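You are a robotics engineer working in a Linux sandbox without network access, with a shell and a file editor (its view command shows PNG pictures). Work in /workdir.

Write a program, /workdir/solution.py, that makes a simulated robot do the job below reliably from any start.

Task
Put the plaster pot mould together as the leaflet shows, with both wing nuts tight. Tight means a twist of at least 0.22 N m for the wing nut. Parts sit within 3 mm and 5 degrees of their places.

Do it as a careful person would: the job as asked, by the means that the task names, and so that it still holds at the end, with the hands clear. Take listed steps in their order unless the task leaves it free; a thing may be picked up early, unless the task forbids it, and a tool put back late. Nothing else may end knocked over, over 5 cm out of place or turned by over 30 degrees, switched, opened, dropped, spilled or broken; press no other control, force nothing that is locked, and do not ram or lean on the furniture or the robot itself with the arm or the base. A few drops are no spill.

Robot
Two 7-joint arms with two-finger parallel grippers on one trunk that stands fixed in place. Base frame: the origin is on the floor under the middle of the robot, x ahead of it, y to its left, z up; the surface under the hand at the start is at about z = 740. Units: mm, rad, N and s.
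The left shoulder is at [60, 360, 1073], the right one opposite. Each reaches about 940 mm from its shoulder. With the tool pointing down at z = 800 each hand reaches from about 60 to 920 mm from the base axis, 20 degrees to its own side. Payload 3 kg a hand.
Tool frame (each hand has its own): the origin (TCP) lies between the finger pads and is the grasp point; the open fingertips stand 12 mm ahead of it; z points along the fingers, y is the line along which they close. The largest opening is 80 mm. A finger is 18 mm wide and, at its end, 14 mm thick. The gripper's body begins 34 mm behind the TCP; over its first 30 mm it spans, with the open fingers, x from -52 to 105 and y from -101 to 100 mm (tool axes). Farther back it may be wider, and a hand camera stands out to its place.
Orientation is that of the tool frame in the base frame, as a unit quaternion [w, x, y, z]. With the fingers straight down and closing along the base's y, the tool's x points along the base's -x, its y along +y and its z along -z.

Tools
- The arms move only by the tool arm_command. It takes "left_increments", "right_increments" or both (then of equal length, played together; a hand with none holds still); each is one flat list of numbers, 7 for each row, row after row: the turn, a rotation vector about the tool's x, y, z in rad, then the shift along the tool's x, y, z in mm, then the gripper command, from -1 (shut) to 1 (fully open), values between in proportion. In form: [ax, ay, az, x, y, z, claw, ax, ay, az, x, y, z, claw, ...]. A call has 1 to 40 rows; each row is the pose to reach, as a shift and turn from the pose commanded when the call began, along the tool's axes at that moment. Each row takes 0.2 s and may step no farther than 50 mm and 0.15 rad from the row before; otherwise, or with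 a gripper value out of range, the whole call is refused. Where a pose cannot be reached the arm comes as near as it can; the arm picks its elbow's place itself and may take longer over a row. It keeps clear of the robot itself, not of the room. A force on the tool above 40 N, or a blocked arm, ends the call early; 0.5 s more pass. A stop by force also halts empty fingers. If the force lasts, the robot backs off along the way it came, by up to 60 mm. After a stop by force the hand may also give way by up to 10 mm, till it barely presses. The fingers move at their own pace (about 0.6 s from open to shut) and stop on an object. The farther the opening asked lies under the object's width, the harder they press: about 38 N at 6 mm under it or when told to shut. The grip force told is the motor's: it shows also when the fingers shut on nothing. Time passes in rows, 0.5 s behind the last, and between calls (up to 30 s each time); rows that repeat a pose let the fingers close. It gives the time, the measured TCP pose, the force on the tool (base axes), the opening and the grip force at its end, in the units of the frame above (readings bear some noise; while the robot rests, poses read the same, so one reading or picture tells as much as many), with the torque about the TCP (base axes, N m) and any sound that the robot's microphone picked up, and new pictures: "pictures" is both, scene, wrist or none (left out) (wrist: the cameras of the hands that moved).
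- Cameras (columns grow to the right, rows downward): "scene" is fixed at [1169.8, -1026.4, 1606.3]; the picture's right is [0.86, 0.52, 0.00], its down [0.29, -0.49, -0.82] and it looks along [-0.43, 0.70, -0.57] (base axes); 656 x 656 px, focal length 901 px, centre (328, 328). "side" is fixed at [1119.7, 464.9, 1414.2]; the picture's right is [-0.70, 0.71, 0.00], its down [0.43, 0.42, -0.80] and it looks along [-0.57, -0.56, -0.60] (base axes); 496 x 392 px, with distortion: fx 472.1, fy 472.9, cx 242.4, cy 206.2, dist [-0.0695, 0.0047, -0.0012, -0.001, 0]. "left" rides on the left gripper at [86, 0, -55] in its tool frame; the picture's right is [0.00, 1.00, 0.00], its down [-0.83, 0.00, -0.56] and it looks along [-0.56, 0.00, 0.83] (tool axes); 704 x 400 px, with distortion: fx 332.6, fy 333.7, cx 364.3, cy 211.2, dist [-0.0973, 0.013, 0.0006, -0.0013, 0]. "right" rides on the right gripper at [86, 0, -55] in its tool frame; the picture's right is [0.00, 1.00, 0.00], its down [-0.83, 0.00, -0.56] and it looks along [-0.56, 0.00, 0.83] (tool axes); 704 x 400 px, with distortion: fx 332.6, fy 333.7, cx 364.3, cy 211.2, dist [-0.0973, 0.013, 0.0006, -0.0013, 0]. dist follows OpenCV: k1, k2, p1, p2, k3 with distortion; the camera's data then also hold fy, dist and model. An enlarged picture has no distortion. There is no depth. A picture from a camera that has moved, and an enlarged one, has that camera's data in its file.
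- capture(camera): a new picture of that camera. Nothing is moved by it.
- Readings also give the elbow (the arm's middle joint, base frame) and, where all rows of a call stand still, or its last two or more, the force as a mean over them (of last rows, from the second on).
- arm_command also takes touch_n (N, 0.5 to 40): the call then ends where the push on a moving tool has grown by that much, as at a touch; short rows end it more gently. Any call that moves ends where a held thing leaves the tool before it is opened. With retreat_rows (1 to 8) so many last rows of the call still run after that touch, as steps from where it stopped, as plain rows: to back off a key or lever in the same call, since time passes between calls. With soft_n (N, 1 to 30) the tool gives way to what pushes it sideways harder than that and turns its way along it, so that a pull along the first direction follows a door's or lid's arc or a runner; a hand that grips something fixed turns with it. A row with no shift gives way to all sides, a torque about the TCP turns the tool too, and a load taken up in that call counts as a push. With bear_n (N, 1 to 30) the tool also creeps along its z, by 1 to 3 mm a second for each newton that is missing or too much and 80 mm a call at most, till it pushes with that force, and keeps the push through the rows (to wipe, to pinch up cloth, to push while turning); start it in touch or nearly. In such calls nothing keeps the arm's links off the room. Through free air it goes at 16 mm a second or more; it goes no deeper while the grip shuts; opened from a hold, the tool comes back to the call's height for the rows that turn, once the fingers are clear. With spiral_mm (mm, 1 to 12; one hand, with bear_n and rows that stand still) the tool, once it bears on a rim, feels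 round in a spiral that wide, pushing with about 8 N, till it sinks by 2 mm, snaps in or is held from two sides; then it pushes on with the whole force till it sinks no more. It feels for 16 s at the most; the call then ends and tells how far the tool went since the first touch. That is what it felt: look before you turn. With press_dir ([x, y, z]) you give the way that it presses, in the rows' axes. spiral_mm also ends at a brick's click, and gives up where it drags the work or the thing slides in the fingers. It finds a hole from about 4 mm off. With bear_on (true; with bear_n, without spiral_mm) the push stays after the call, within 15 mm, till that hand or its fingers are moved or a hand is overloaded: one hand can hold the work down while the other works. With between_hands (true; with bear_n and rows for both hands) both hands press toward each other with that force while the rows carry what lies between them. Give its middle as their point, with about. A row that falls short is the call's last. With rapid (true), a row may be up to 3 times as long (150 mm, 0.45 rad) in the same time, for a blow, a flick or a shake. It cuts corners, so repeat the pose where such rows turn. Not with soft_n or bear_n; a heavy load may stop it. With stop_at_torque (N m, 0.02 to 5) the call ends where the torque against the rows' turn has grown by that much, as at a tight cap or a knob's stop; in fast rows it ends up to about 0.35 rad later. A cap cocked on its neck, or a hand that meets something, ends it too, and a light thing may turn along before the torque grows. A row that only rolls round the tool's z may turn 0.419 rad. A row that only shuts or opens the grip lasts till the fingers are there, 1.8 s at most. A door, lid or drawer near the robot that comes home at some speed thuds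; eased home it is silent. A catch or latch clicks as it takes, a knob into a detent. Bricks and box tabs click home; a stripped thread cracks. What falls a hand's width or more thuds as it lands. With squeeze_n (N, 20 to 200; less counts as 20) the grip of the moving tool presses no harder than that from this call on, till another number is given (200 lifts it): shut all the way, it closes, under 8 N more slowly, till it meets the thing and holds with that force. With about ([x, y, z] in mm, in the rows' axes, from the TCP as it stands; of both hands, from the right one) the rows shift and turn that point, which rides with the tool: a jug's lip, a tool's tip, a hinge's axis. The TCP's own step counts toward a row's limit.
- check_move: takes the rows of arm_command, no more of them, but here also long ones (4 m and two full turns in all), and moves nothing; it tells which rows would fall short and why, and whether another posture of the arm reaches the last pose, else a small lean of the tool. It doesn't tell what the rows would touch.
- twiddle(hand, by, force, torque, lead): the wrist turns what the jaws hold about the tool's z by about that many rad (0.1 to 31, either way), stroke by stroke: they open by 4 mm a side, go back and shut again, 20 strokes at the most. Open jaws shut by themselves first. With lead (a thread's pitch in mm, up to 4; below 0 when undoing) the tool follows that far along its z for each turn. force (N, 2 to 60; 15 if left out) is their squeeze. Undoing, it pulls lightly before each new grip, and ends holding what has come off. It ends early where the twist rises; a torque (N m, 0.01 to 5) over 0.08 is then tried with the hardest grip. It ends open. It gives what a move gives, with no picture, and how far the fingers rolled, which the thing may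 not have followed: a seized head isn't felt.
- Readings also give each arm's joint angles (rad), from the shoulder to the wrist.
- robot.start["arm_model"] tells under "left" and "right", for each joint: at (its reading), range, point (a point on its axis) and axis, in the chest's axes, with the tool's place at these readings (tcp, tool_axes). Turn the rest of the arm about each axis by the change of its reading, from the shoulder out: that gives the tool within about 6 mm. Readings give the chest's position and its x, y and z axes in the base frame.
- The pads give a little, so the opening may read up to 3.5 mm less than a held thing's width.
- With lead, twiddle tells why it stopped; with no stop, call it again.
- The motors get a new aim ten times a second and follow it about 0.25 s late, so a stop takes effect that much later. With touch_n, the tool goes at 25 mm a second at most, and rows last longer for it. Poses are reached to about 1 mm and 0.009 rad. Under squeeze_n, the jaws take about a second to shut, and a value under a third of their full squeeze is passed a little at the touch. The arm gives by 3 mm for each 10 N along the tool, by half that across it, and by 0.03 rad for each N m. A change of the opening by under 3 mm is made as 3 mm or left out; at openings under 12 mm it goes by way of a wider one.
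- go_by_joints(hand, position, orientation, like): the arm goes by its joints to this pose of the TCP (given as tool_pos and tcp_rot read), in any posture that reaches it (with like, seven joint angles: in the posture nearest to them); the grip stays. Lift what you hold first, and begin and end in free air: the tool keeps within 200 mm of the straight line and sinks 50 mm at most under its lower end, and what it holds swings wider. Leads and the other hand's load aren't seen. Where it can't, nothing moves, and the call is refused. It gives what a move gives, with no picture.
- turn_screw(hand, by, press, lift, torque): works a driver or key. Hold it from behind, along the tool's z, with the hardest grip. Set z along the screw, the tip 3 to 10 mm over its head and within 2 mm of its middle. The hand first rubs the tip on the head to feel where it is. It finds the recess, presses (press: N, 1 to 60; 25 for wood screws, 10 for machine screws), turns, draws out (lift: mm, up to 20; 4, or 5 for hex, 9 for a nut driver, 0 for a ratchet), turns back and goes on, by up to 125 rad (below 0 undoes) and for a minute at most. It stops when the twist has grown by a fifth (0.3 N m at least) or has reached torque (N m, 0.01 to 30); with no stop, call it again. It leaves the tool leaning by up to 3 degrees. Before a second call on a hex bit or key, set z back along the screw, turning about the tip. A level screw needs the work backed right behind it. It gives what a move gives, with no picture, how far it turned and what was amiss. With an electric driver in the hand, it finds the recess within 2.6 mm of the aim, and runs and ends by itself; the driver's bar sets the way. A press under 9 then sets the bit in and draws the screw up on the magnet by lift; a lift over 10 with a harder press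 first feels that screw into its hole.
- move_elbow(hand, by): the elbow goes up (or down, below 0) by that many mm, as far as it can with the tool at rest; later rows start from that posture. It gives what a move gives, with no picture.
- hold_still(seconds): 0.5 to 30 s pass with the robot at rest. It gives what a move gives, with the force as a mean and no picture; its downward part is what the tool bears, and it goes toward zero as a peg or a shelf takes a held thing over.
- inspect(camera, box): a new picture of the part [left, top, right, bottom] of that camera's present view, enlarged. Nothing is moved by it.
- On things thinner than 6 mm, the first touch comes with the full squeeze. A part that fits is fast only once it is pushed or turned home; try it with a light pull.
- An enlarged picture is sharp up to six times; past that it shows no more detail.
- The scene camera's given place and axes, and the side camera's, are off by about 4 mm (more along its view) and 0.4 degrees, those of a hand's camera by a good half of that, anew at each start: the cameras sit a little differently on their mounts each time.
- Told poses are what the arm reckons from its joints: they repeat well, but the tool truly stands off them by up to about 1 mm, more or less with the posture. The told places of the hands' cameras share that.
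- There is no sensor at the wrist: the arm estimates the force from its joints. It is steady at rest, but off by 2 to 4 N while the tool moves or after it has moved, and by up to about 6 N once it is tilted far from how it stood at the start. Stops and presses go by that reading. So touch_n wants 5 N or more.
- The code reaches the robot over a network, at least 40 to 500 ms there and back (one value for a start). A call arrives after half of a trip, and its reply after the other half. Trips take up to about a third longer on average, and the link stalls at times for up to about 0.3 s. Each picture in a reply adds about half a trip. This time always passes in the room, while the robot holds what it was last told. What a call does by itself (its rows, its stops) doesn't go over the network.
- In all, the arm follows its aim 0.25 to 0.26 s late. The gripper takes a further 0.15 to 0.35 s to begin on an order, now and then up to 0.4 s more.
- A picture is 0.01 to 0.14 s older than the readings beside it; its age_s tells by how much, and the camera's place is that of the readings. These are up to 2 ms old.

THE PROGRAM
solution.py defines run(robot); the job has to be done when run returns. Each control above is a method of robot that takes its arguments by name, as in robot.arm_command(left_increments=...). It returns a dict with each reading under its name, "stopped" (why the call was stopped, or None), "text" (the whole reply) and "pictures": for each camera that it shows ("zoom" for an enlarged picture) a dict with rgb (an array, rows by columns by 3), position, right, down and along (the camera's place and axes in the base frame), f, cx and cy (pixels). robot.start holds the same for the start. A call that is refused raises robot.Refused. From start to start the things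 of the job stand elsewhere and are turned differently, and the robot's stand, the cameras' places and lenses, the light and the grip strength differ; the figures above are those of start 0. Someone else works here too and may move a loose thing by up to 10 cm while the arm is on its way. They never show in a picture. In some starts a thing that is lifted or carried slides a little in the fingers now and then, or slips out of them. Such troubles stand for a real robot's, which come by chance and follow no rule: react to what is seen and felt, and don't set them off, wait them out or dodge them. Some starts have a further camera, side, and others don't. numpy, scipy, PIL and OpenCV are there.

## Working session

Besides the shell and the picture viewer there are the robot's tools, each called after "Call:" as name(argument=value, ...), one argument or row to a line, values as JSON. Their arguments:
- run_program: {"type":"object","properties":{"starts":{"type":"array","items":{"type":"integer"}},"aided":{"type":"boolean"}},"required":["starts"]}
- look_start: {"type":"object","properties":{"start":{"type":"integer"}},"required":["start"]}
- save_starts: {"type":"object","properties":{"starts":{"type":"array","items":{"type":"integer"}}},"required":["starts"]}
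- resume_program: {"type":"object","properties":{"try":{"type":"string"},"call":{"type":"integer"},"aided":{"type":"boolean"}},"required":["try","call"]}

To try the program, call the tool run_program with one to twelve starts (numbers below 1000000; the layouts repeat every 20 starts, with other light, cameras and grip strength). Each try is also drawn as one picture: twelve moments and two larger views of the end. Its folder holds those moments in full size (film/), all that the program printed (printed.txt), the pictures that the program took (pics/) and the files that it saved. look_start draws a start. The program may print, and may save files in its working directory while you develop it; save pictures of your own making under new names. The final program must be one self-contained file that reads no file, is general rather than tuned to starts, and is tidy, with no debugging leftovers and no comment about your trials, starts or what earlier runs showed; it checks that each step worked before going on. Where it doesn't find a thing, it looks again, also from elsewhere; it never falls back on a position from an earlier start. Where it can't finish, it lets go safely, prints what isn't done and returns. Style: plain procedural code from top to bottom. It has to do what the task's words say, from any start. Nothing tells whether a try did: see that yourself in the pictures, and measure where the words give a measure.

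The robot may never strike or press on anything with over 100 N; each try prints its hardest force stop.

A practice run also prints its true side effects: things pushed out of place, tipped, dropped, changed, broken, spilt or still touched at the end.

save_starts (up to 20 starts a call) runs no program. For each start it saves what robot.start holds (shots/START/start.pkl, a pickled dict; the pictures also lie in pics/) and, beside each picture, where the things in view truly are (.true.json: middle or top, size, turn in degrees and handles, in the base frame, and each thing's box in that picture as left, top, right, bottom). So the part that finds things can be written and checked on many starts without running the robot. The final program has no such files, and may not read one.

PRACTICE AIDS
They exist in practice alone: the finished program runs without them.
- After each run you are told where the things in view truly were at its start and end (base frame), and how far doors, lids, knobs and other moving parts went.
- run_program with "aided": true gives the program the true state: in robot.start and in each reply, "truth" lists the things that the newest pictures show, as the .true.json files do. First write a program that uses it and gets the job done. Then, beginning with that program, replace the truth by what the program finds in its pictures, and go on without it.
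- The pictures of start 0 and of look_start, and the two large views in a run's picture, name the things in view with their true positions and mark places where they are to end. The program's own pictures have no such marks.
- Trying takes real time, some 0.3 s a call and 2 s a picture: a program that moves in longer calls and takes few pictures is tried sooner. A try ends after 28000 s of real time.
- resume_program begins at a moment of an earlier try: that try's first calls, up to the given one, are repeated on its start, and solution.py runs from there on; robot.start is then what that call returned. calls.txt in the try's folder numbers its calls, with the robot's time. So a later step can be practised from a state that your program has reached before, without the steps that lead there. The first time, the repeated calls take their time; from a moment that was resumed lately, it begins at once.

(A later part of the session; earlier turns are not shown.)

```bash
cd /workdir; cat src/20_vision.py src/30_robot.py; cat exp_common.py exp1.py; cat tmp/layouts.txt
```

```text
# ---------------------------------------------------------------- fitting models to pictures


def make_view(picture, camera):
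    """A picture without distortion, made ready for fitting; camera is its pose."""
    return {"rgb": picture["rgb"], "smooth": cv2.GaussianBlur(picture["rgb"].astype(np.float32), (0, 0), 0.9),
            "camera": camera, "f": picture["f"], "middle": np.array([picture["cx"], picture["cy"]]) - 0.5,
            "size": np.array(picture["rgb"].shape[1::-1]), "blinds": []}


def pixels_of(view, points):
    local = carry(inverse(view["camera"]), points)
    return view["middle"] + view["f"] * local[..., :2] / np.maximum(local[..., 2:], 1.0)


def inside(view, pixels, margin=3):
    return ((pixels > margin) & (pixels < view["size"] - 1 - margin)).all(-1)


def point_under(view, pixels, height):
    """Where the rays through pixels meet a level plane."""
    flat = (np.asarray(pixels, float) - view["middle"]) / view["f"]
    rays = np.concatenate([flat, np.ones(flat.shape[:-1] + (1,))], -1) @ view["camera"][:3, :3].T
    eye = view["camera"][:3, 3]
    return eye + rays * (height - eye[2]) / np.minimum(rays[..., 2:], -1e-3)


def edges_in_view(model, pose, view, others=(), most=500):
    """The model's edge points that the view shows: points, pixels, normals in the picture, lengths in pixels."""
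    eye = view["camera"][:3, 3]
    local_eye = carry(inverse(pose), eye)
    facing = np.einsum("nij,nj->ni", model["normals"], local_eye - model["points"]) > 0
    chosen = np.flatnonzero(np.where(model["crease"], facing.any(1) | model["cut"], facing[:, 0] != facing[:, 1]))
    chosen = chosen[inside(view, pixels_of(view, carry(pose, model["points"][chosen])))]
    stride = max(1, len(chosen) // most)
    chosen = chosen[::stride]
    chosen = chosen[~hidden_by(model, model["points"][chosen], local_eye)]
    for other, other_pose in [*others, *view["blinds"]]:
        back = inverse(other_pose)
        chosen = chosen[~hidden_by(other, carry(back @ pose, model["points"][chosen]), carry(back, eye))]
    points = carry(pose, model["points"][chosen])
    pixels = pixels_of(view, points)
    along = (pixels_of(view, points + 0.1 * model["tangents"][chosen] @ pose[:3, :3].T) - pixels) * 10
    lengths = np.linalg.norm(along, axis=1) * model["lengths"][chosen] * stride
    return points, pixels, unit(along[:, ::-1] * [1, -1]), lengths


def edge_profiles(view, pixels, normals, reach):
    """The strength of edges that run along the model's, at whole pixels from -reach to reach across them."""
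    across = np.arange(-reach - 1, reach + 2)[None, :, None] * normals[:, None]
    along = normals[:, None, ::-1] * [1, -1]
    strips = []
    for step in (-2, 0, 2):
        grid = (pixels[:, None] + across + step * along).astype(np.float32)
        strips.append(cv2.remap(view["smooth"], grid, None, cv2.INTER_LINEAR, borderMode=cv2.BORDER_REPLICATE))
    mean = sum(strips) / 3
    rise = np.linalg.norm(mean[:, 2:] - mean[:, :-2], axis=2) / 2
    drift = np.linalg.norm(strips[2] - strips[0], axis=2)[:, 1:-1] / 4
    return rise, drift


def edge_peaks(view, pixels, normals, reach):
    """For each edge point the offsets of the picture's edges near it, and how credible each one is."""
    rise, drift = edge_profiles(view, pixels, normals, reach + 1)
    before, here, after = rise[:, :-2], rise[:, 1:-1], rise[:, 2:]
    peak = (here >= before) & (here > after)
    offsets = np.arange(-reach, reach + 1) + np.where(peak, (after - before) / (4 * here - 2 * before - 2 * after + 1e-6), 0)
    aligned = here ** 2 / (here ** 2 + 4 * drift[:, 1:-1] ** 2 + 1e-6)
    return offsets, peak * aligned * here ** 2 / (here ** 2 + 3.0 ** 2)


def fit(model, pose, views, reach, others=(), spread=(20, 20, 20, 0.5, 0.5, 0.5), prior=None):
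    """Moves a model till its edges lie on those of the views.

    reach is how many mm off the pose may be. spread tells how far the result may plausibly lie from
    the prior (the given pose if none), along and about the base axes. Gives the pose and its support.
    """
    prior = pose if prior is None else prior
    stiffness = np.diag(1 / np.square(spread))
    while True:
        centre = carry(pose, model["centre"])
        terms, widest = [], 0
        for view in views:
            points, pixels, normals, lengths = edges_in_view(model, pose, view, others)
            if len(points) < 4:
                continue
            local = carry(inverse(view["camera"]), points)
            scale = view["f"] / local[:, 2:]
            pull = np.column_stack([normals, -(normals * local[:, :2] / local[:, 2:]).sum(1)]) * scale
            pull = pull @ view["camera"][:3, :3].T
            width = float(np.clip(reach * np.median(scale), 3, 60))
            widest = max(widest, width)
            terms.append((np.hstack([pull, np.cross(points - centre, pull)]), np.minimum(lengths, 25) / 25, width,
                          *edge_peaks(view, pixels, normals, int(np.ceil(width)))))
        if not terms:
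            return pose, 0.0
        off = np.concatenate([centre - carry(prior, model["centre"]), rotation_of(pose @ inverse(prior))])
        step = np.zeros(6)
        for narrowing in (0.7, 0.6, 0.5, 0.4, 0.33):
            normal_matrix, right_side = stiffness.copy(), -stiffness @ off
            for jacobian, weights, width, offsets, credit in terms:
                sigma = width * narrowing
                likely = credit * np.exp(-0.5 * ((offsets - (jacobian @ step)[:, None]) / sigma) ** 2)
                best = np.arange(len(likely)), likely.argmax(1)
                weighted = jacobian.T * (weights * likely[best] / sigma ** 2)
                normal_matrix += weighted @ jacobian
                right_side += weighted @ offsets[best]
            step = np.linalg.solve(normal_matrix, right_side)
        pose = shift(step[:3]) @ turn_about(centre, step[3:]) @ pose
        if widest <= 3:
            return pose, support(model, pose, views, others)
        reach *= 0.55


def support(model, pose, views, others=()):
    """The share of the model's visible edges, 0 to 1, on which the views show an edge."""
    found = total = 0.0
    for view in views:
        _, pixels, normals, lengths = edges_in_view(model, pose, view, others)
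        if len(pixels):
            offsets, credit = edge_peaks(view, pixels, normals, 3)
            found += lengths @ (credit * np.exp(-0.5 * (offsets / 1.3) ** 2)).max(1)
            total += lengths.sum()
    return found / (total + 20)


# ---------------------------------------------------------------- the robot

HANDS = ("left", "right")
DOWN = np.diag([-1.0, 1, -1, 1])
cell = {}


def call(control, **arguments):
    """Runs one of the robot's controls and keeps its readings."""
    reply = getattr(cell["robot"], control)(**arguments)
    cell["readings"].update(reply)
    return reply


def tool_pose(hand):
    w, x, y, z = cell["readings"][hand + "_tcp_rot"]
    pose = shift(cell["readings"][hand + "_tool_pos"])
    pose[:3, :3] = Rotation.from_quat([x, y, z, w]).as_matrix()
    return pose


def opening_of(hand):
    return cell["readings"][hand + "_finger_gap"]


def force_on(hand):
    return np.array(cell["readings"][hand + "_wrist_force"])


def rows_through(hand, poses):
    """The rows that lead from where the tool is through these poses, with the grip as it was last set."""
    back = inverse(tool_pose(hand))
    claw = float(np.clip(cell["opening"][hand] / 40 - 1, -1, 1))
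    return [float(n) for pose in poses for n in (*rotation_of(back @ pose), *(back @ pose)[:3, 3], claw)]


def play(hand, poses, **options):
    """Takes the tool through the poses, one to a row. Gives the reason for a stop, if there was one."""
    for first in range(0, len(poses), 40):
        reply = call("arm_command", **{hand + "_increments": rows_through(hand, poses[first:first + 40])}, **options)
        if reply["stopped"]:
            return reply["stopped"]
    return None


def straight(start, goal, step=30.0, turn_step=0.12):
    """Poses on the straight way from start to goal, no farther apart than the steps."""
    change = inverse(start) @ goal
    count = int(np.ceil(max(np.linalg.norm(change[:3, 3]) / step, np.linalg.norm(rotation_of(change)) / turn_step, 1e-3)))
    return [between(start, goal, (i + 1) / count) for i in range(count)]


def glide(hand, goal, step=30.0, rest=1, **options):
    return play(hand, straight(tool_pose(hand), goal, step) + [goal] * rest, **options)


def settle_at(hand, goal):
    """Goes to a pose close by and takes out what the arm is left off it."""
    for _ in range(3):
        glide(hand, goal, step=10)
        off = inverse(tool_pose(hand)) @ goal
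        if np.linalg.norm(off[:3, 3]) < 0.3 and np.linalg.norm(rotation_of(off)) < 0.004:
            break


def set_opening(hand, opening, **options):
    cell["opening"][hand] = opening
    play(hand, [tool_pose(hand)] * 4, **options)


def take_view(hand, points, margin=4.0):
    """An enlarged picture from the hand's camera that shows these points; None if they are out of its sight."""
    lens = cell["robot"].start["pictures"][hand]
    height, width = lens["rgb"].shape[:2]
    tool = tool_pose(hand)
    camera = tool @ cell["mount"][hand]
    local = carry(inverse(camera), points)
    local = local[local[:, 2] > 15]
    if not len(local):
        return None
    flat = np.clip(local[:, :2] / local[:, 2:], -1.3, 1.3)
    k1, k2 = lens.get("dist", (0, 0))[:2]
    square = (flat ** 2).sum(1, keepdims=True)
    pixels = [lens["cx"], lens["cy"]] + lens["f"] * flat * (1 + k1 * square + k2 * square ** 2)
    border = margin * lens["f"] / np.median(local[:, 2])
    low, high = np.maximum(pixels.min(0) - border, 0), np.minimum(pixels.max(0) + border, [width, height])
    if (high - low < 8).any():
        return None
    half = np.array([width, height]) / 2 * max(1 / 6, *((high - low) / [width, height]))
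    middle = np.clip((low + high) / 2, half, [width, height] - half)
    reply = call("inspect", camera=hand, box=[float(n) for n in (*(middle - half), *(middle + half))])
    view = make_view(reply["pictures"]["zoom"], camera)
    view["blinds"] = fingers_at(tool, opening_of(hand))
    return view


def told_mount(hand):
    """The camera's pose in the tool frame as the robot tells it at the start."""
    lens = cell["robot"].start["pictures"][hand]
    camera = shift(lens["position"])
    camera[:3, :3] = Rotation.from_matrix(np.column_stack([lens["right"], lens["down"], lens["along"]])).as_matrix()
    return inverse(tool_pose(hand)) @ camera


def calibrate_camera(hand):
    """Finds how the camera really sits on the hand from where it sees the open fingers."""
    tool = tool_pose(hand)
    views = [take_view(hand, carry(tool, box((-9, 9), (k * 40, k * 55), (-5, 12))), margin=6) for k in BOTH]
    for view in views:
        view["camera"], view["blinds"] = cell["mount"][hand], []
    spread = (2, 2, 2, 0.003, 0.003, 0.003)
    fits = [fit(OPEN_FINGER_EDGES, shift([x, y, z]), views, 2.0, spread=spread, prior=np.eye(4))
            for x in (-3, 0, 3) for y in (-1.5, 1.5) for z in (-3, 0, 3)]
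    seen, quality = max(fits, key=lambda result: result[1])
    if quality > 0.5:
        cell["mount"][hand] = inverse(seen) @ cell["mount"][hand]
    return quality


import pickle,time
np.set_printoptions(precision=2,suppress=True,linewidth=150)
NAMES={'mould base':'base','plaster foot piece':'foot','drain pin':'pin','plaster side piece':'side','pouring plate':'plate','wing nut':'nut'}
def xinit(robot):
    cell.update(robot=robot,readings=dict(robot.start),opening={h:80 for h in HANDS})
    cell['mount']={h:told_mount(h) for h in HANDS}; cell['truth0']=robot.start.get('truth')
def xtruth(kind):
    out=[]
    for t in cell['truth0']:
        if NAMES.get(t['name'])==kind:
            out.append(shift(t['centre'])@turn(Z*np.radians(t['yaw']))@shift(-MODELS[kind]['centre']))
    return out
def lookpose(hand,p,dist,R):
    c=R@cell['mount'][hand]; return shift(np.array(p)-c[:3,3]-c[:3,2]*dist)@R
def xsave(name,view,items=()):
    im=view['rgb'].copy()
    for m,T in items:
        for p in edges_in_view(m,T,view,[o for o in items if o[1] is not T],most=1500)[1]: cv2.circle(im,(int(round(p[0]*16)),int(round(p[1]*16))),8,(255,0,0),-1,cv2.LINE_AA,4)
    cv2.imwrite(name+'.png',im[...,::-1])
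    pickle.dump({k:v for k,v in view.items() if k!='smooth'},open(name+'.pkl','wb'))
def xlook(hand,kind,T,name,reach=4,others=(),**kw):
    m=MODELS[kind]; v=take_view(hand,carry(T,m['corners']),margin=8)
    T2,q=fit(m,T,[v],reach,others,**kw); xsave(name,v,[(m,T2)]); print(name,'q %.2f'%q,T2[:3,3],'lean %.1f'%np.degrees(lean_of(T2)),'yaw %.1f'%np.degrees(np.arctan2(T2[1,0],T2[0,0]))); return T2
def st(hand,msg=''):
    r=cell['readings']; print(msg,'p',np.array(r[hand+'_tool_pos']),'F',force_on(hand),'Tz',r[hand+'_wrist_torque'][2],'gap',opening_of(hand),'gf',r[hand+'_grip_force'],r['stopped'] or '', {k:v for k,v in r.items() if 'sound' in k or 'heard' in k})
def run(robot):
    xinit(robot); h='right'
    glide(h,shift([600,-200,1000])@DOWN@turn(Y*.44)); print('cal',calibrate_camera(h),cell['mount'][h][:3,3])
    B=xtruth('base')[0]; N=xtruth('nut')[0]
    sp=(5,5,5,.01,.01,.05)
    for k,R in enumerate((DOWN@turn(Y*.3),turn(Z*1.0)@DOWN,turn(Z*-0.6)@DOWN@turn(Y*.2))):
        glide(h,lookpose(h,carry(B,[0,0,40]),300,R),rest=2); B=xlook(h,'base',B,f'base{k}',spread=sp)
    yaw=np.arctan2(N[1,0],N[0,0])%np.pi
    if yaw>2: yaw-=np.pi
    G=turn(Z*yaw)@DOWN
    glide(h,shift(N[:3,3]+[0,0,150])@G); glide(h,shift(N[:3,3]+[0,0,60])@G,rest=2); N=xlook(h,'nut',N,'nut0',spread=(5,5,3,.02,.02,.1))
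    set_opening(h,40); settle_at(h,shift(N[:3,3]+[0,0,30])@G); st(h,'above')
    glide(h,shift(N[:3,3]+[0,0,14])@G,step=5,touch_n=8); st(h,'down')
    set_opening(h,0); st(h,'shut'); I=inverse(tool_pose(h))@N
    glide(h,shift([0,0,130])@tool_pose(h),rest=2); N=xlook(h,'nut',tool_pose(h)@I,'nut1',reach=2); I=inverse(tool_pose(h))@N; print('in hand',I[:3,3],rotation_of(I@DOWN))
    stud=min((carry(B,[k*80,0,108]) for k in BOTH),key=lambda p:p[0])
    G=turn(Z*2.2)@DOWN; off=(G@I)[:3,3]
    glide(h,shift(stud-off+[0,0,30])@G); settle_at(h,shift(stud-off+[0,0,8])@G)
    v=take_view(h,stud+box((-15,15),(-15,15),(-15,30)))
    N,q=fit(MODELS['nut'],tool_pose(h)@I,[v],1.5); B2,q2=fit(MODELS['base'],B,[v],2,[(MODELS['nut'],N)],spread=(1,1,1,.002,.002,.002)); xsave('hover',v,[(MODELS['nut'],N),(MODELS['base'],B2)])
    stud2=min((carry(B2,[k*80,0,108]) for k in BOTH),key=lambda p:p[0]); print('stud',stud,stud2,'nut',N[:3,3],q,q2)
    d=stud2-N[:3,3]; settle_at(h,shift([d[0],d[1],0])@tool_pose(h)); st(h,'aligned')
    glide(h,shift([0,0,-14])@tool_pose(h),step=2,touch_n=6); st(h,'touch')
    xsave('touch',take_view(h,stud+box((-15,15),(-15,15),(-15,30))))
    for s in range(6):
        T=tool_pose(h); play(h,[T@turn(Z*.25*(i+1)) for i in range(6)],bear_n=4); st(h,'turn a')
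        T=tool_pose(h); play(h,[T@turn(Z*(np.pi-1.5)/6*(i+1)) for i in range(6)],bear_n=4); st(h,'turn b')
< truncated lines 300-395 >
...] [200.0, 240.0, 24.0] -87.0 0 [740.0, 763.0]
   tea towel [683.0, -404.0, 758.0] None None None None
===== 7 ['scene', 'right', 'left', 'side'] [312.6, 695.3, 1013.0] [518.9, -94.7, 1001.4] [-0.2, -0.0, 1073.0] [1.0, 0.0004, 0.0] [ 300.8  721.6 1755.7] (656, 656, 3) (400, 704, 3) 332.6
   mould base [668.0, 85.0, 794.0] [220.0, 140.0, 108.0] -21.0 0 [740.0, 848.0]
   plaster foot piece [705.0, 356.0, 763.0] [116.0, 58.0, 28.0] -87.0 0 [749.0, 777.0]
   drain pin [622.0, 413.0, 764.0] [12.0, 12.0, 30.0] -29.0 0 [749.0, 779.0]
   plaster side piece [785.0, 360.0, 775.0] [116.0, 29.0, 52.0] 93.0 0 [749.0, 801.0]
   drain pin [791.0, 457.0, 764.0] [12.0, 12.0, 30.0] -145.0 0 [749.0, 779.0]
   plaster side piece [679.0, -115.0, 775.0] [116.0, 29.0, 52.0] -46.0 0 [749.0, 801.0]
   pouring plate [785.0, -160.0, 767.0] [192.0, 58.0, 12.0] -90.0 0 [761.0, 773.0]
   wing nut [638.0, -268.0, 760.0] [43.0, 19.0, 22.0] 136.0 0 [749.0, 771.0]
   wing nut [559.0, -150.0, 747.0] [43.0, 19.0, 22.0] 71.0 121 [734.0, 761.0]
   ware board [710.0, -160.0, 750.0] [220.0, 240.0, 21.0] -90.0 0 [740.0, 761.0]
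===== 8 ['scene', 'right', 'left', 'side'] [502.8, 224.2, 1071.9] [613.9, -296.1, 1060.0] [0.2, 0.1, 1073.1] [1.0, 0.0004, 0.0] [1161.  -496.6 1416.8] (656, 656, 3) (400, 704, 3) 332.6
   mould base [741.0, 43.0, 794.0] [220.0, 140.0, 108.0] -161.0 0 [740.0, 848.0]
   plaster foot piece [748.0, 308.0, 763.0] [116.0, 58.0, 28.0] -88.0 0 [749.0, 777.0]
   drain pin [640.0, 236.0, 764.0] [12.0, 12.0, 30.0] -131.0 0 [749.0, 779.0]
   plaster side piece [828.0, 311.0, 775.0] [116.0, 29.0, 52.0] 92.0 0 [749.0, 801.0]
   drain pin [627.0, 336.0, 755.0] [12.0, 12.0, 30.0] 165.0 0 [740.0, 770.0]
   plaster side piece [706.0, -145.0, 775.0] [116.0, 29.0, 52.0] 86.0 0 [749.0, 801.0]
   pouring plate [823.0, -215.0, 767.0] [192.0, 58.0, 12.0] -94.0 0 [761.0, 773.0]
   wing nut [648.0, -133.0, 760.0] [43.0, 19.0, 22.0] -17.0 0 [749.0, 771.0]
   wing nut [654.0, -301.0, 760.0] [43.0, 19.0, 22.0] -111.0 0 [749.0, 771.0]
   ware board [749.0, -210.0, 750.0] [220.0, 240.0, 21.0] -94.0 0 [740.0, 761.0]
   tea towel [733.0, -504.0, 758.0] None None None None
   ware board [753.0, 308.0, 752.0] [200.0, 240.0, 24.0] -88.0 0 [740.0, 763.0]
===== 9 ['scene', 'right', 'left', 'side'] [489.3, 181.4, 1001.0] [595.3, -220.7, 1028.1] [-0.1, -0.1, 1073.0] [1.0, 0.0, 0.0] [1125.9  335.5 1525. ] (656, 656, 3) (400, 704, 3) 332.6
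   mould base [610.0, 20.0, 794.0] [220.0, 140.0, 108.0] 151.0 0 [740.0, 848.0]
   plaster foot piece [657.0, 289.0, 763.0] [116.0, 58.0, 28.0] -93.0 0 [749.0, 777.0]
   drain pin [562.0, 369.0, 764.0] [12.0, 12.0, 30.0] 82.0 0 [749.0, 779.0]
   plaster side piece [742.0, 257.0, 775.0] [116.0, 29.0, 52.0] -102.0 0 [749.0, 801.0]
   drain pin [556.0, 239.0, 764.0] [12.0, 12.0, 30.0] -164.0 0 [749.0, 779.0]
   plaster side piece [645.0, -229.0, 775.0] [116.0, 29.0, 52.0] -92.0 0 [749.0, 801.0]
   pouring plate [725.0, -231.0, 767.0] [192.0, 58.0, 12.0] -92.0 0 [761.0, 773.0]
   wing nut [586.0, -256.0, 760.0] [43.0, 19.0, 22.0] -10.0 0 [749.0, 771.0]
   wing nut [529.0, -328.0, 760.0] [43.0, 19.0, 22.0] 49.0 0 [749.0, 771.0]
   ware board [650.0, -229.0, 750.0] [220.0, 240.0, 21.0] -92.0 0 [740.0, 761.0]
   ware board [662.0, 289.0, 752.0] [200.0, 240.0, 24.0] -93.0 0 [740.0, 763.0]
   tea towel [633.0, -504.0, 758.0] None None None None
   leaflet [912.0, 20.0, 873.0] [420.0, 193.0, 265.0] -87.0 0 [740.0, 1005.0]
===== 10 ['scene', 'right', 'left', 'side'] [615.6, 304.9, 1078.4] [524.1, -193.6, 1044.1] [0.1, -0.0, 1073.0] [1.0, 0.0, 0.0] [1306.9 -208.2 1456.7] (656, 656, 3) (400, 704, 3) 332.6
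   mould base [707.0, 32.0, 794.0] [220.0, 140.0, 108.0] -5.0 0 [740.0, 848.0]
   plaster foot piece [835.0, 356.0, 761.0] [116.0, 58.0, 28.0] -101.0 12 [740.0, 783.0]
   drain pin [735.0, 396.0, 755.0] [12.0, 12.0, 30.0] 166.0 0 [740.0, 770.0]
   plaster side piece [796.0, 187.0, 775.0] [116.0, 29.0, 52.0] -82.0 0 [749.0, 801.0]
   drain pin [690.0, 373.0, 764.0] [12.0, 12.0, 30.0] -51.0 0 [749.0, 779.0]
   plaster side piece [701.0, -224.0, 775.0] [116.0, 29.0, 52.0] -88.0 0 [749.0, 801.0]
   pouring plate [781.0, -222.0, 767.0] [192.0, 58.0, 12.0] -88.0 0 [761.0, 773.0]
   wing nut [624.0, -217.0, 760.0] [43.0, 19.0, 22.0] 4.0 0 [749.0, 771.0]
   wing nut [665.0, -307.0, 760.0] [43.0, 19.0, 22.0] 98.0 0 [749.0, 771.0]
   ware board [703.0, 291.0, 752.0] [200.0, 240.0, 24.0] -93.0 0 [740.0, 763.0]
   ware board [706.0, -224.0, 750.0] [220.0, 240.0, 21.0] -88.0 0 [740.0, 761.0]
===== 11 ['scene', 'right', 'left', 'side'] [522.8, 248.8, 1041.3] [623.2, -208.6, 1078.0] [0.0, -0.1, 1073.2] [1.0, 0.0004, 0.0] [ 150.8 -875.  1629. ] (656, 656, 3) (400, 704, 3) 332.6
   mould base [633.0, 39.0, 794.0] [220.0, 140.0, 108.0] -150.0 0 [740.0, 848.0]
   plaster foot piece [640.0, 289.0, 763.0] [116.0, 58.0, 28.0] -92.0 0 [749.0, 777.0]
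   drain pin [595.0, 410.0, 755.0] [12.0, 12.0, 30.0] -96.0 0 [740.0, 770.0]
   plaster side piece [726.0, 315.0, 775.0] [116.0, 29.0, 52.0] -99.0 0 [749.0, 801.0]
   drain pin [774.0, 320.0, 755.0] [12.0, 12.0, 30.0] 20.0 0 [740.0, 770.0]
   plaster side piece [644.0, -194.0, 775.0] [116.0, 29.0, 52.0] 87.0 0 [749.0, 801.0]
   pouring plate [738.0, -216.0, 767.0] [192.0, 58.0, 12.0] -91.0 0 [761.0, 773.0]
   wing nut [653.0, -316.0, 760.0] [43.0, 19.0, 22.0] 156.0 0 [749.0, 771.0]
   wing nut [569.0, -144.0, 760.0] [43.0, 19.0, 22.0] 106.0 0 [749.0, 771.0]
   ware board [645.0, 289.0, 752.0] [200.0, 240.0, 24.0] -92.0 0 [740.0, 763.0]
   ware board [663.0, -215.0, 750.0] [220.0, 240.0, 21.0] -91.0 0 [740.0, 761.0]
   tea towel [633.0, -504.0, 758.0] None None None None
===== 12 ['scene', 'right', 'left', 'side'] [575.5, 205.4, 1025.9] [585.2, -358.2, 995.5] [0.1, -0.0, 1072.8] [1.0, 0.0004, 0.0] [1028.4 -367.8 1584.1] (656, 656, 3) (400, 704, 3) 332.6
   mould base [656.0, -3.0, 794.0] [220.0, 140.0, 108.0] -75.0 0 [740.0, 848.0]
   plaster foot piece [658.0, 259.0, 763.0] [116.0, 58.0, 28.0] -89.0 0 [749.0, 777.0]
   drain pin [549.0, 173.0, 764.0] [12.0, 12.0, 30.0] -78.0 0 [749.0, 779.0]
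   plaster side piece [687.0, 356.0, 775.0] [116.0, 29.0, 52.0] -8.0 0 [749.0, 801.0]
   drain pin [767.0, 171.0, 764.0] [12.0, 12.0, 30.0] 137.0 0 [749.0, 779.0]
   plaster side piece [577.0, -267.0, 775.0] [116.0, 29.0, 52.0] -28.0 0 [749.0, 801.0]
   pouring plate [735.0, -260.0, 767.0] [192.0, 58.0, 12.0] -90.0 0 [761.0, 773.0]
   wing nut [628.0, -389.0, 748.0] [43.0, 19.0, 22.0] -11.0 97 [732.0, 763.0]
   wing nut [547.0, -357.0, 760.0] [43.0, 19.0, 22.0] -112.0 0 [749.0, 771.0]
   ware board [660.0, -260.0, 750.0] [220.0, 240.0, 21.0] -90.0 0 [740.0, 761.0]
   ware board [663.0, 259.0, 752.0] [200.0, 240.0, 24.0] -89.0 0 [740.0, 763.0]
   tea towel [633.0, -554.0, 758.0] None None None None
   leaflet [919.0, 77.0, 873.0] [420.0, 193.0, 265.0] -90.0 0 [740.0, 1005.0]
===== 13 ['scene', 'right', 'left', 'side'] [526.1, 169.0, 1016.6] [540.6, -276.6, 1071.0] [0.1, 0.0, 1073.0] [1.0, -0.0002, 0.0] [1128.3 -399.1 1541.2] (656, 656, 3) (400, 704, 3) 332.6
   mould base [600.0, -9.0, 794.0] [220.0, 140.0, 108.0] -15.0 0 [740.0, 848.0]
   plaster foot piece [536.0, -168.0, 763.0] [116.0, 58.0, 28.0] -177.0 0 [749.0, 777.0]
   drain pin [676.0, -172.0, 764.0] [12.0, 12.0, 30.0] -122.0 0 [749.0, 779.0]
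   plaster side piece [489.0, -288.0, 775.0] [116.0, 29.0, 52.0] 44.0 0 [749.0, 801.0]
   drain pin [567.0, -304.0, 764.0] [12.0, 12.0, 30.0] -146.0 0 [749.0, 779.0]
   plaster side piece [606.0, 379.0, 774.0] [116.0, 29.0, 52.0] 107.0 8 [740.0, 808.0]
   pouring plate [515.0, 260.0, 767.0] [192.0, 58.0, 12.0] 90.0 0 [761.0, 773.0]
   wing nut [457.0, 327.0, 754.0] [43.0, 19.0, 22.0] 96.0 33 [736.0, 773.0]
   wing nut [646.0, 250.0, 760.0] [43.0, 19.0, 22.0] 16.0 0 [749.0, 771.0]
   leaflet [342.0, 53.0, 873.0] [420.0, 193.0, 265.0] 93.0 0 [740.0, 1005.0]
   ware board [590.0, 260.0, 750.0] [220.0, 240.0, 21.0] 90.0 0 [740.0, 761.0]
   ware board [590.0, -250.0, 752.0] [200.0, 240.0, 24.0] 90.0 0 [740.0, 763.0]
===== 14 ['scene', 'right', 'left', 'side'] [533.2, 308.3, 1064.7] [516.3, -162.7, 1069.1] [0.1, 0.1, 1073.0] [1.0, 0.0, 0.0] [ 105.2 -871.9 1614.1] (656, 656, 3) (400, 704, 3) 332.6
   mould base [647.0, -11.0, 794.0] [220.0, 140.0, 108.0] 5.0 0 [740.0, 848.0]
   plaster foot piece [646.0, 308.0, 763.0] [116.0, 58.0, 28.0] -91.0 0 [749.0, 777.0]
   drain pin [766.0, 238.0, 764.0] [12.0, 12.0, 30.0] 178.0 0 [749.0, 779.0]
   plaster side piece [726.0, 307.0, 775.0] [116.0, 29.0, 52.0] 89.0 0 [749.0, 801.0]
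   drain pin [592.0, 395.0, 764.0] [12.0, 12.0, 30.0] -21.0 0 [749.0, 779.0]
   plaster side piece [651.0, -227.0, 775.0] [116.0, 29.0, 52.0] -86.0 0 [749.0, 801.0]
   pouring plate [730.0, -221.0, 767.0] [192.0, 58.0, 12.0] -86.0 0 [761.0, 773.0]
   wing nut [597.0, -246.0, 760.0] [43.0, 19.0, 22.0] 73.0 0 [749.0, 771.0]
   wing nut [514.0, -263.0, 748.0] [43.0, 19.0, 22.0] 102.0 97 [732.0, 763.0]
   ware board [651.0, 308.0, 752.0] [200.0, 240.0, 24.0] -91.0 0 [740.0, 763.0]
   ware board [656.0, -226.0, 750.0] [220.0, 240.0, 21.0] -86.0 0 [740.0, 761.0]
===== 15 ['scene', 'right', 'left', 'side'] [559.7, 168.6, 990.2] [594.3, -301.4, 997.5] [0.0, 0.1, 1073.3] [1.0, 0.0004, 0.0] [  97.5 -609.  1344.1] (656, 656, 3) (400, 704, 3) 332.6
   mould base [665.0, -27.0, 794.0] [220.0, 140.0, 108.0] -180.0 0 [740.0, 848.0]
   plaster foot piece [639.0, 243.0, 763.0] [116.0, 58.0, 28.0] -85.0 0 [749.0, 777.0]
   drain pin [662.0, 341.0, 764.0] [12.0, 12.0, 30.0] 16.0 0 [749.0, 779.0]
   plaster side piece [719.0, 250.0, 775.0] [116.0, 29.0, 52.0] 95.0 0 [749.0, 801.0]
   drain pin [681.0, 165.0, 764.0] [12.0, 12.0, 30.0] 89.0 0 [749.0, 779.0]
   plaster side piece [632.0, -196.0, 775.0] [116.0, 29.0, 52.0] -108.0 0 [749.0, 801.0]
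   pouring plate [735.0, -260.0, 767.0] [192.0, 58.0, 12.0] -90.0 0 [761.0, 773.0]
   wing nut [541.0, -223.0, 760.0] [43.0, 19.0, 22.0] -76.0 0 [749.0, 771.0]
   wing nut [543.0, -400.0, 751.0] [43.0, 19.0, 22.0] -177.0 0 [740.0, 762.0]
   ware board [660.0, -260.0, 750.0] [220.0, 240.0, 21.0] -90.0 0 [740.0, 761.0]
   ware board [644.0, 244.0, 752.0] [200.0, 240.0, 24.0] -85.0 0 [740.0, 763.0]
   tea towel [633.0, -554.0, 758.0] None None None None
   leaflet [900.0, -20.0, 873.0] [420.0, 193.0, 265.0] -90.0 0 [740.0, 1005.0]
===== 16 ['scene', 'right', 'left', 'side'] [515.9, 297.8, 1031.4] [662.1, -173.9, 991.2] [-0.1, 0.1, 1072.9] [1.0, 0.0, 0.0] [1173.   340.3 1557. ] (656, 656, 3) (400, 704, 3) 332.6
   mould base [691.0, 52.0, 794.0] [220.0, 140.0, 108.0] -30.0 0 [740.0, 848.0]
   plaster foot piece [705.0, 300.0, 763.0] [116.0, 58.0, 28.0] -90.0 0 [749.0, 777.0]
   drain pin [602.0, 285.0, 764.0] [12.0, 12.0, 30.0] -4.0 0 [749.0, 779.0]
   plaster side piece [785.0, 300.0, 775.0] [116.0, 29.0, 52.0] 90.0 0 [749.0, 801.0]
   drain pin [740.0, 410.0, 755.0] [12.0, 12.0, 30.0] -95.0 0 [740.0, 770.0]
   plaster side piece [666.0, -268.0, 775.0] [116.0, 29.0, 52.0] -166.0 0 [749.0, 801.0]
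   pouring plate [785.0, -210.0, 767.0] [192.0, 58.0, 12.0] -90.0 0 [761.0, 773.0]
   wing nut [531.0, -193.0, 751.0] [43.0, 19.0, 22.0] -102.0 0 [740.0, 762.0]
   wing nut [635.0, -140.0, 760.0] [43.0, 19.0, 22.0] 0.0 0 [749.0, 771.0]
   ware board [710.0, -210.0, 750.0] [220.0, 240.0, 21.0] -90.0 0 [740.0, 761.0]
   ware board [710.0, 300.0, 752.0] [200.0, 240.0, 24.0] -90.0 0 [740.0, 763.0]
   leaflet [956.0, 24.0, 873.0] [420.0, 193.0, 265.0] -86.0 0 [740.0, 1005.0]
   tea towel [683.0, -504.0, 758.0] None None None None
===== 17 ['scene', 'right', 'left', 'side'] [410.1, 341.9, 1067.4] [563.5, -144.2, 1033.5] [-0.0, 0.1, 1072.9] [1.0, 0.0004, 0.0] [ 388.9  792.4 1442.4] (656, 656, 3) (400, 704, 3) 332.6
   mould base [666.0, 134.0, 794.0] [220.0, 140.0, 108.0] -88.0 0 [740.0, 848.0]
   plaster foot piece [655.0, 400.0, 763.0] [116.0, 58.0, 28.0] -90.0 0 [749.0, 777.0]
   drain pin [718.0, 438.0, 764.0] [12.0, 12.0, 30.0] 161.0 0 [749.0, 779.0]
   plaster side piece [752.0, 323.0, 775.0] [116.0, 29.0, 52.0] 77.0 0 [749.0, 801.0]
   drain pin [647.0, 481.0, 764.0] [12.0, 12.0, 30.0] 172.0 0 [749.0, 779.0]
   plaster side piece [655.0, -110.0, 775.0] [116.0, 29.0, 52.0] -90.0 0 [749.0, 801.0]
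   pouring plate [735.0, -110.0, 767.0] [192.0, 58.0, 12.0] -90.0 0 [761.0, 773.0]
   wing nut [618.0, -250.0, 751.0] [43.0, 19.0, 22.0] 131.0 0 [740.0, 762.0]
   wing nut [546.0, -101.0, 760.0] [43.0, 19.0, 22.0] -170.0 0 [749.0, 771.0]
   ware board [660.0, -110.0, 750.0] [220.0, 240.0, 21.0] -90.0 0 [740.0, 761.0]
   tea towel [633.0, -404.0, 758.0] None None None None
   ware board [660.0, 400.0, 752.0] [200.0, 240.0, 24.0] -90.0 0 [740.0, 763.0]
===== 18 ['scene', 'right', 'left', 'side'] [489.0, 202.2, 1040.6] [548.1, -184.5, 985.9] [0.1, -0.1, 1072.9] [1.0, -0.0002, 0.0] [1170.3  726.9 1804.7] (656, 656, 3) (400, 704, 3) 332.6
   mould base [709.0, -14.0, 794.0] [220.0, 140.0, 108.0] -166.0 0 [740.0, 848.0]
   plaster foot piece [695.0, -250.0, 763.0] [116.0, 58.0, 28.0] 90.0 0 [749.0, 777.0]
   drain pin [616.0, -349.0, 764.0] [12.0, 12.0, 30.0] 74.0 0 [749.0, 779.0]
   plaster side piece [615.0, -250.0, 775.0] [116.0, 29.0, 52.0] -90.0 0 [749.0, 801.0]
   drain pin [576.0, -224.0, 764.0] [12.0, 12.0, 30.0] -116.0 0 [749.0, 779.0]
   plaster side piece [695.0, 260.0, 775.0] [116.0, 29.0, 52.0] 90.0 0 [749.0, 801.0]
   pouring plate [615.0, 260.0, 767.0] [192.0, 58.0, 12.0] 90.0 0 [761.0, 773.0]
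   wing nut [801.0, 233.0, 760.0] [43.0, 19.0, 22.0] 123.0 0 [749.0, 771.0]
   wing nut [727.0, 362.0, 760.0] [43.0, 19.0, 22.0] 101.0 0 [749.0, 771.0]
   leaflet [436.0, 82.0, 873.0] [420.0, 193.0, 265.0] 90.0 0 [740.0, 1005.0]
   ware board [690.0, -250.0, 752.0] [200.0, 240.0, 24.0] 90.0 0 [740.0, 763.0]
   ware board [690.0, 260.0, 750.0] [220.0, 240.0, 21.0] 90.0 0 [740.0, 761.0]
===== 19 ['scene', 'right', 'left', 'side'] [572.5, 283.0, 1069.6] [559.0, -284.5, 1045.7] [0.2, 0.2, 1072.9] [1.0, 0.0, 0.0] [1285.    12.5 1549.2] (656, 656, 3) (400, 704, 3) 332.6
   mould base [693.0, 3.0, 794.0] [220.0, 140.0, 108.0] 147.0 0 [740.0, 848.0]
   plaster foot piece [656.0, 363.0, 761.0] [116.0, 58.0, 28.0] 170.0 11 [740.0, 782.0]
   drain pin [678.0, 229.0, 764.0] [12.0, 12.0, 30.0] -49.0 0 [749.0, 779.0]
   plaster side piece [825.0, 274.0, 775.0] [116.0, 29.0, 52.0] -146.0 0 [749.0, 801.0]
   drain pin [738.0, 264.0, 764.0] [12.0, 12.0, 30.0] -78.0 0 [749.0, 779.0]
   plaster side piece [705.0, -260.0, 775.0] [116.0, 29.0, 52.0] -90.0 0 [749.0, 801.0]
   pouring plate [785.0, -260.0, 767.0] [192.0, 58.0, 12.0] -90.0 0 [761.0, 773.0]
   wing nut [618.0, -364.0, 760.0] [43.0, 19.0, 22.0] 3.0 0 [749.0, 771.0]
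   wing nut [649.0, -263.0, 760.0] [43.0, 19.0, 22.0] 26.0 0 [749.0, 771.0]
   ware board [710.0, -260.0, 750.0] [220.0, 240.0, 21.0] -90.0 0 [740.0, 761.0]
   ware board [710.0, 250.0, 752.0] [200.0, 240.0, 24.0] -90.0 0 [740.0, 763.0]
   tea towel [683.0, -554.0, 758.0] None None None None
```

```bash
cd /workdir; sed -n '/===== 0 /,/===== 7 /p' tmp/layouts.txt | cut -c1-100; tail -8 exp1.py; ls start0/pics shots/0 shots/0/pics runs
```

```text
===== 0 ['scene', 'right', 'left', 'side'] [508.7, 204.2, 1081.2] [528.9, -354.1, 1061.4] [-0.1, 0.1
   mould base [640.0, -78.0, 794.0] [220.0, 140.0, 108.0] -5.0 0 [740.0, 848.0]
   plaster foot piece [593.0, -438.0, 763.0] [116.0, 58.0, 28.0] -101.0 0 [749.0, 777.0]
   drain pin [487.0, -309.0, 764.0] [12.0, 12.0, 30.0] 93.0 0 [749.0, 779.0]
   plaster side piece [476.0, -396.0, 774.0] [116.0, 29.0, 52.0] 59.0 10 [740.0, 808.0]
   drain pin [549.0, -211.0, 746.0] [12.0, 12.0, 30.0] 6.0 91 [737.0, 755.0]
   plaster side piece [760.0, 119.0, 754.0] [116.0, 29.0, 52.0] 94.0 90 [740.0, 769.0]
   pouring plate [515.0, 160.0, 767.0] [192.0, 58.0, 12.0] 90.0 0 [761.0, 773.0]
   wing nut [609.0, 124.0, 760.0] [43.0, 19.0, 22.0] -103.0 0 [749.0, 771.0]
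   wing nut [593.0, 232.0, 760.0] [43.0, 19.0, 22.0] 133.0 0 [749.0, 771.0]
   ware board [601.0, -340.0, 752.0] [200.0, 240.0, 24.0] 95.0 0 [740.0, 763.0]
   ware board [590.0, 160.0, 750.0] [220.0, 240.0, 21.0] 90.0 0 [740.0, 761.0]
   leaflet [344.0, -80.0, 873.0] [420.0, 193.0, 265.0] 90.0 0 [740.0, 1005.0]
   tea towel [617.0, 454.0, 758.0] None None None None
===== 1 ['scene', 'right', 'left', 'side'] [598.0, 262.9, 994.3] [487.8, -179.6, 1077.8] [0.1, -0.1,
   mould base [630.0, 0.0, 794.0] [220.0, 140.0, 108.0] 89.0 0 [740.0, 848.0]
   plaster foot piece [594.0, -240.0, 763.0] [116.0, 58.0, 28.0] 89.0 0 [749.0, 777.0]
   drain pin [637.0, -361.0, 755.0] [12.0, 12.0, 30.0] -99.0 0 [740.0, 770.0]
   plaster side piece [488.0, -269.0, 775.0] [116.0, 29.0, 52.0] -100.0 0 [749.0, 801.0]
   drain pin [714.0, -332.0, 755.0] [12.0, 12.0, 30.0] 25.0 0 [740.0, 770.0]
   plaster side piece [611.0, 288.0, 775.0] [116.0, 29.0, 52.0] 98.0 0 [749.0, 801.0]
   pouring plate [531.0, 277.0, 767.0] [192.0, 58.0, 12.0] 98.0 0 [761.0, 773.0]
   wing nut [674.0, 215.0, 760.0] [43.0, 19.0, 22.0] -156.0 0 [749.0, 771.0]
   wing nut [667.0, 275.0, 760.0] [43.0, 19.0, 22.0] -109.0 0 [749.0, 771.0]
   ware board [606.0, 288.0, 750.0] [220.0, 240.0, 21.0] 98.0 0 [740.0, 761.0]
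   leaflet [316.0, -41.0, 873.0] [420.0, 193.0, 265.0] 91.0 0 [740.0, 1005.0]
   ware board [589.0, -240.0, 752.0] [200.0, 240.0, 24.0] 89.0 0 [740.0, 763.0]
   tea towel [617.0, 554.0, 758.0] None None None None
===== 2 ['scene', 'right', 'left', 'side'] [412.7, 309.8, 1043.0] [540.9, -148.4, 1043.6] [-0.1, -0.
   mould base [631.0, 170.0, 794.0] [220.0, 140.0, 108.0] 14.0 0 [740.0, 848.0]
   plaster foot piece [698.0, 391.0, 763.0] [116.0, 58.0, 28.0] -88.0 0 [749.0, 777.0]
   drain pin [571.0, 296.0, 746.0] [12.0, 12.0, 30.0] 80.0 91 [738.0, 754.0]
   plaster side piece [825.0, 478.0, 774.0] [116.0, 29.0, 52.0] -115.0 13 [740.0, 809.0]
   drain pin [654.0, 472.0, 764.0] [12.0, 12.0, 30.0] 62.0 0 [749.0, 779.0]
   plaster side piece [673.0, -47.0, 775.0] [116.0, 29.0, 52.0] 53.0 0 [749.0, 801.0]
   pouring plate [774.0, -108.0, 767.0] [192.0, 58.0, 12.0] -92.0 0 [761.0, 773.0]
   wing nut [620.0, -237.0, 748.0] [43.0, 19.0, 22.0] 0.0 97 [732.0, 763.0]
   wing nut [554.0, -113.0, 748.0] [43.0, 19.0, 22.0] 86.0 97 [732.0, 763.0]
   ware board [699.0, -105.0, 750.0] [220.0, 240.0, 21.0] -92.0 0 [740.0, 761.0]
   tea towel [683.0, -404.0, 758.0] None None None None
   ware board [703.0, 392.0, 752.0] [200.0, 240.0, 24.0] -88.0 0 [740.0, 763.0]
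===== 3 ['scene', 'right', 'left', 'side'] [489.9, 242.9, 1019.6] [599.1, -261.2, 1061.8] [-0.1, -0.
   mould base [643.0, 30.0, 794.0] [220.0, 140.0, 108.0] 20.0 0 [740.0, 848.0]
   plaster foot piece [657.0, 287.0, 763.0] [116.0, 58.0, 28.0] -87.0 0 [749.0, 777.0]
   drain pin [646.0, 416.0, 746.0] [12.0, 12.0, 30.0] -170.0 91 [738.0, 754.0]
   plaster side piece [536.0, 207.0, 774.0] [116.0, 29.0, 52.0] 125.0 11 [740.0, 807.0]
   drain pin [717.0, 196.0, 764.0] [12.0, 12.0, 30.0] -127.0 0 [749.0, 779.0]
   plaster side piece [612.0, -189.0, 775.0] [116.0, 29.0, 52.0] 47.0 0 [749.0, 801.0]
   pouring plate [722.0, -222.0, 767.0] [192.0, 58.0, 12.0] -91.0 0 [761.0, 773.0]
   wing nut [532.0, -240.0, 760.0] [43.0, 19.0, 22.0] 169.0 0 [749.0, 771.0]
   wing nut [573.0, -353.0, 748.0] [43.0, 19.0, 22.0] -179.0 97 [732.0, 763.0]
   ware board [647.0, -221.0, 750.0] [220.0, 240.0, 21.0] -91.0 0 [740.0, 761.0]
   ware board [662.0, 287.0, 752.0] [200.0, 240.0, 24.0] -87.0 0 [740.0, 763.0]
   tea towel [633.0, -504.0, 758.0] None None None None
===== 4 ['scene', 'right', 'left', 'side'] [575.4, 306.4, 1062.8] [604.0, -222.9, 1025.3] [-0.1, -0.
   mould base [656.0, 71.0, 794.0] [220.0, 140.0, 108.0] 11.0 0 [740.0, 848.0]
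   plaster foot piece [649.0, 396.0, 763.0] [116.0, 58.0, 28.0] -47.0 0 [749.0, 777.0]
   drain pin [554.0, 365.0, 764.0] [12.0, 12.0, 30.0] 10.0 0 [749.0, 779.0]
   plaster side piece [762.0, 374.0, 775.0] [116.0, 29.0, 52.0] -113.0 0 [749.0, 801.0]
   drain pin [529.0, 256.0, 755.0] [12.0, 12.0, 30.0] -146.0 0 [740.0, 770.0]
   plaster side piece [574.0, -246.0, 775.0] [116.0, 29.0, 52.0] -9.0 0 [749.0, 801.0]
   pouring plate [722.0, -170.0, 767.0] [192.0, 58.0, 12.0] -78.0 0 [761.0, 773.0]
   wing nut [575.0, -134.0, 760.0] [43.0, 19.0, 22.0] 106.0 0 [749.0, 771.0]
   wing nut [616.0, -347.0, 751.0] [43.0, 19.0, 22.0] 83.0 0 [740.0, 762.0]
   ware board [648.0, -185.0, 750.0] [220.0, 240.0, 21.0] -78.0 0 [740.0, 761.0]
   ware board [660.0, 300.0, 752.0] [200.0, 240.0, 24.0] -90.0 0 [740.0, 763.0]
   tea towel [633.0, -504.0, 758.0] None None None None
   leaflet [924.0, -20.0, 873.0] [420.0, 193.0, 265.0] -92.0 0 [740.0, 1005.0]
===== 5 ['scene', 'right', 'left', 'side'] [619.8, 294.6, 995.6] [535.0, -171.9, 1045.1] [-0.0, 0.1,
   mould base [650.0, 60.0, 794.0] [220.0, 140.0, 108.0] -37.0 0 [740.0, 848.0]
   plaster foot piece [655.0, 300.0, 763.0] [116.0, 58.0, 28.0] -90.0 0 [749.0, 777.0]
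   drain pin [541.0, 337.0, 764.0] [12.0, 12.0, 30.0] -172.0 0 [749.0, 779.0]
   plaster side piece [757.0, 290.0, 775.0] [116.0, 29.0, 52.0] -100.0 0 [749.0, 801.0]
   drain pin [608.0, 390.0, 764.0] [12.0, 12.0, 30.0] 58.0 0 [749.0, 779.0]
   plaster side piece [552.0, -301.0, 775.0] [116.0, 29.0, 52.0] -117.0 0 [749.0, 801.0]
   pouring plate [734.0, -203.0, 767.0] [192.0, 58.0, 12.0] -91.0 0 [761.0, 773.0]
   wing nut [653.0, -188.0, 760.0] [43.0, 19.0, 22.0] -105.0 0 [749.0, 771.0]
   wing nut [708.0, -345.0, 751.0] [43.0, 19.0, 22.0] 145.0 0 [740.0, 762.0]
   ware board [660.0, 300.0, 752.0] [200.0, 240.0, 24.0] -90.0 0 [740.0, 763.0]
   ware board [659.0, -201.0, 750.0] [220.0, 240.0, 21.0] -91.0 0 [740.0, 761.0]
===== 6 ['scene', 'right', 'left', 'side'] [457.6, 325.7, 1077.2] [514.6, -85.6, 1013.1] [0.2, -0.1,
   mould base [649.0, 134.0, 794.0] [220.0, 140.0, 108.0] 14.0 0 [740.0, 848.0]
   plaster foot piece [704.0, 404.0, 763.0] [116.0, 58.0, 28.0] -87.0 0 [749.0, 777.0]
   drain pin [586.0, 487.0, 764.0] [12.0, 12.0, 30.0] -14.0 0 [749.0, 779.0]
   plaster side piece [790.0, 348.0, 775.0] [116.0, 29.0, 52.0] -104.0 0 [749.0, 801.0]
   drain pin [787.0, 507.0, 764.0] [12.0, 12.0, 30.0] 12.0 0 [749.0, 779.0]
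   plaster side piece [598.0, -133.0, 775.0] [116.0, 29.0, 52.0] 5.0 0 [749.0, 801.0]
   pouring plate [785.0, -110.0, 767.0] [192.0, 58.0, 12.0] -90.0 0 [761.0, 773.0]
   wing nut [565.0, -206.0, 748.0] [43.0, 19.0, 22.0] -91.0 97 [732.0, 763.0]
   wing nut [640.0, -214.0, 760.0] [43.0, 19.0, 22.0] -132.0 0 [749.0, 771.0]
   ware board [710.0, -110.0, 750.0] [220.0, 240.0, 21.0] -90.0 0 [740.0, 761.0]
   ware board [709.0, 404.0, 752.0] [200.0, 240.0, 24.0] -87.0 0 [740.0, 763.0]
   tea towel [683.0, -404.0, 758.0] None None None None
===== 7 ['scene', 'right', 'left', 'side'] [312.6, 695.3, 1013.0] [518.9, -94.7, 1001.4] [-0.2, -0.0
    xsave('touch',take_view(h,stud+box((-15,15),(-15,15),(-15,30))))
    for s in range(6):
        T=tool_pose(h); play(h,[T@turn(Z*.25*(i+1)) for i in range(6)],bear_n=4); st(h,'turn a')
        T=tool_pose(h); play(h,[T@turn(Z*(np.pi-1.5)/6*(i+1)) for i in range(6)],bear_n=4); st(h,'turn b')
        xsave(f'turned{s}',take_view(h,stud+box((-15,15),(-15,15),(-15,30))))
        set_opening(h,56); T=tool_pose(h); play(h,[T@turn(-Z*np.pi/8*(i+1)) for i in range(8)]); set_opening(h,0); st(h,'regrip')
    set_opening(h,56); glide(h,shift([0,0,60])@tool_pose(h),rest=2); xlook(h,'nut',N,'end',reach=6)
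    print(cell['readings']['text'][-600:])
runs:
002_start2
003_start0
004_start5
005_start19
006_start0
006_start1
006_start2
006_start3
006_start4
006_start5
006_start6
006_start7
006_start8
006_start9
007_start5

shots/0:
pics
start.pkl

shots/0/pics:
000_left.json
000_left.png
000_left.true.json
000_right.json
000_right.png
000_right.true.json
000_scene.json
000_scene.png
000_scene.true.json
000_side.json
000_side.png
000_side.true.json

start0/pics:
000_left.json
000_left.png
000_right.json
000_right.png
000_scene.json
000_scene.png
000_side.json
000_side.png
```

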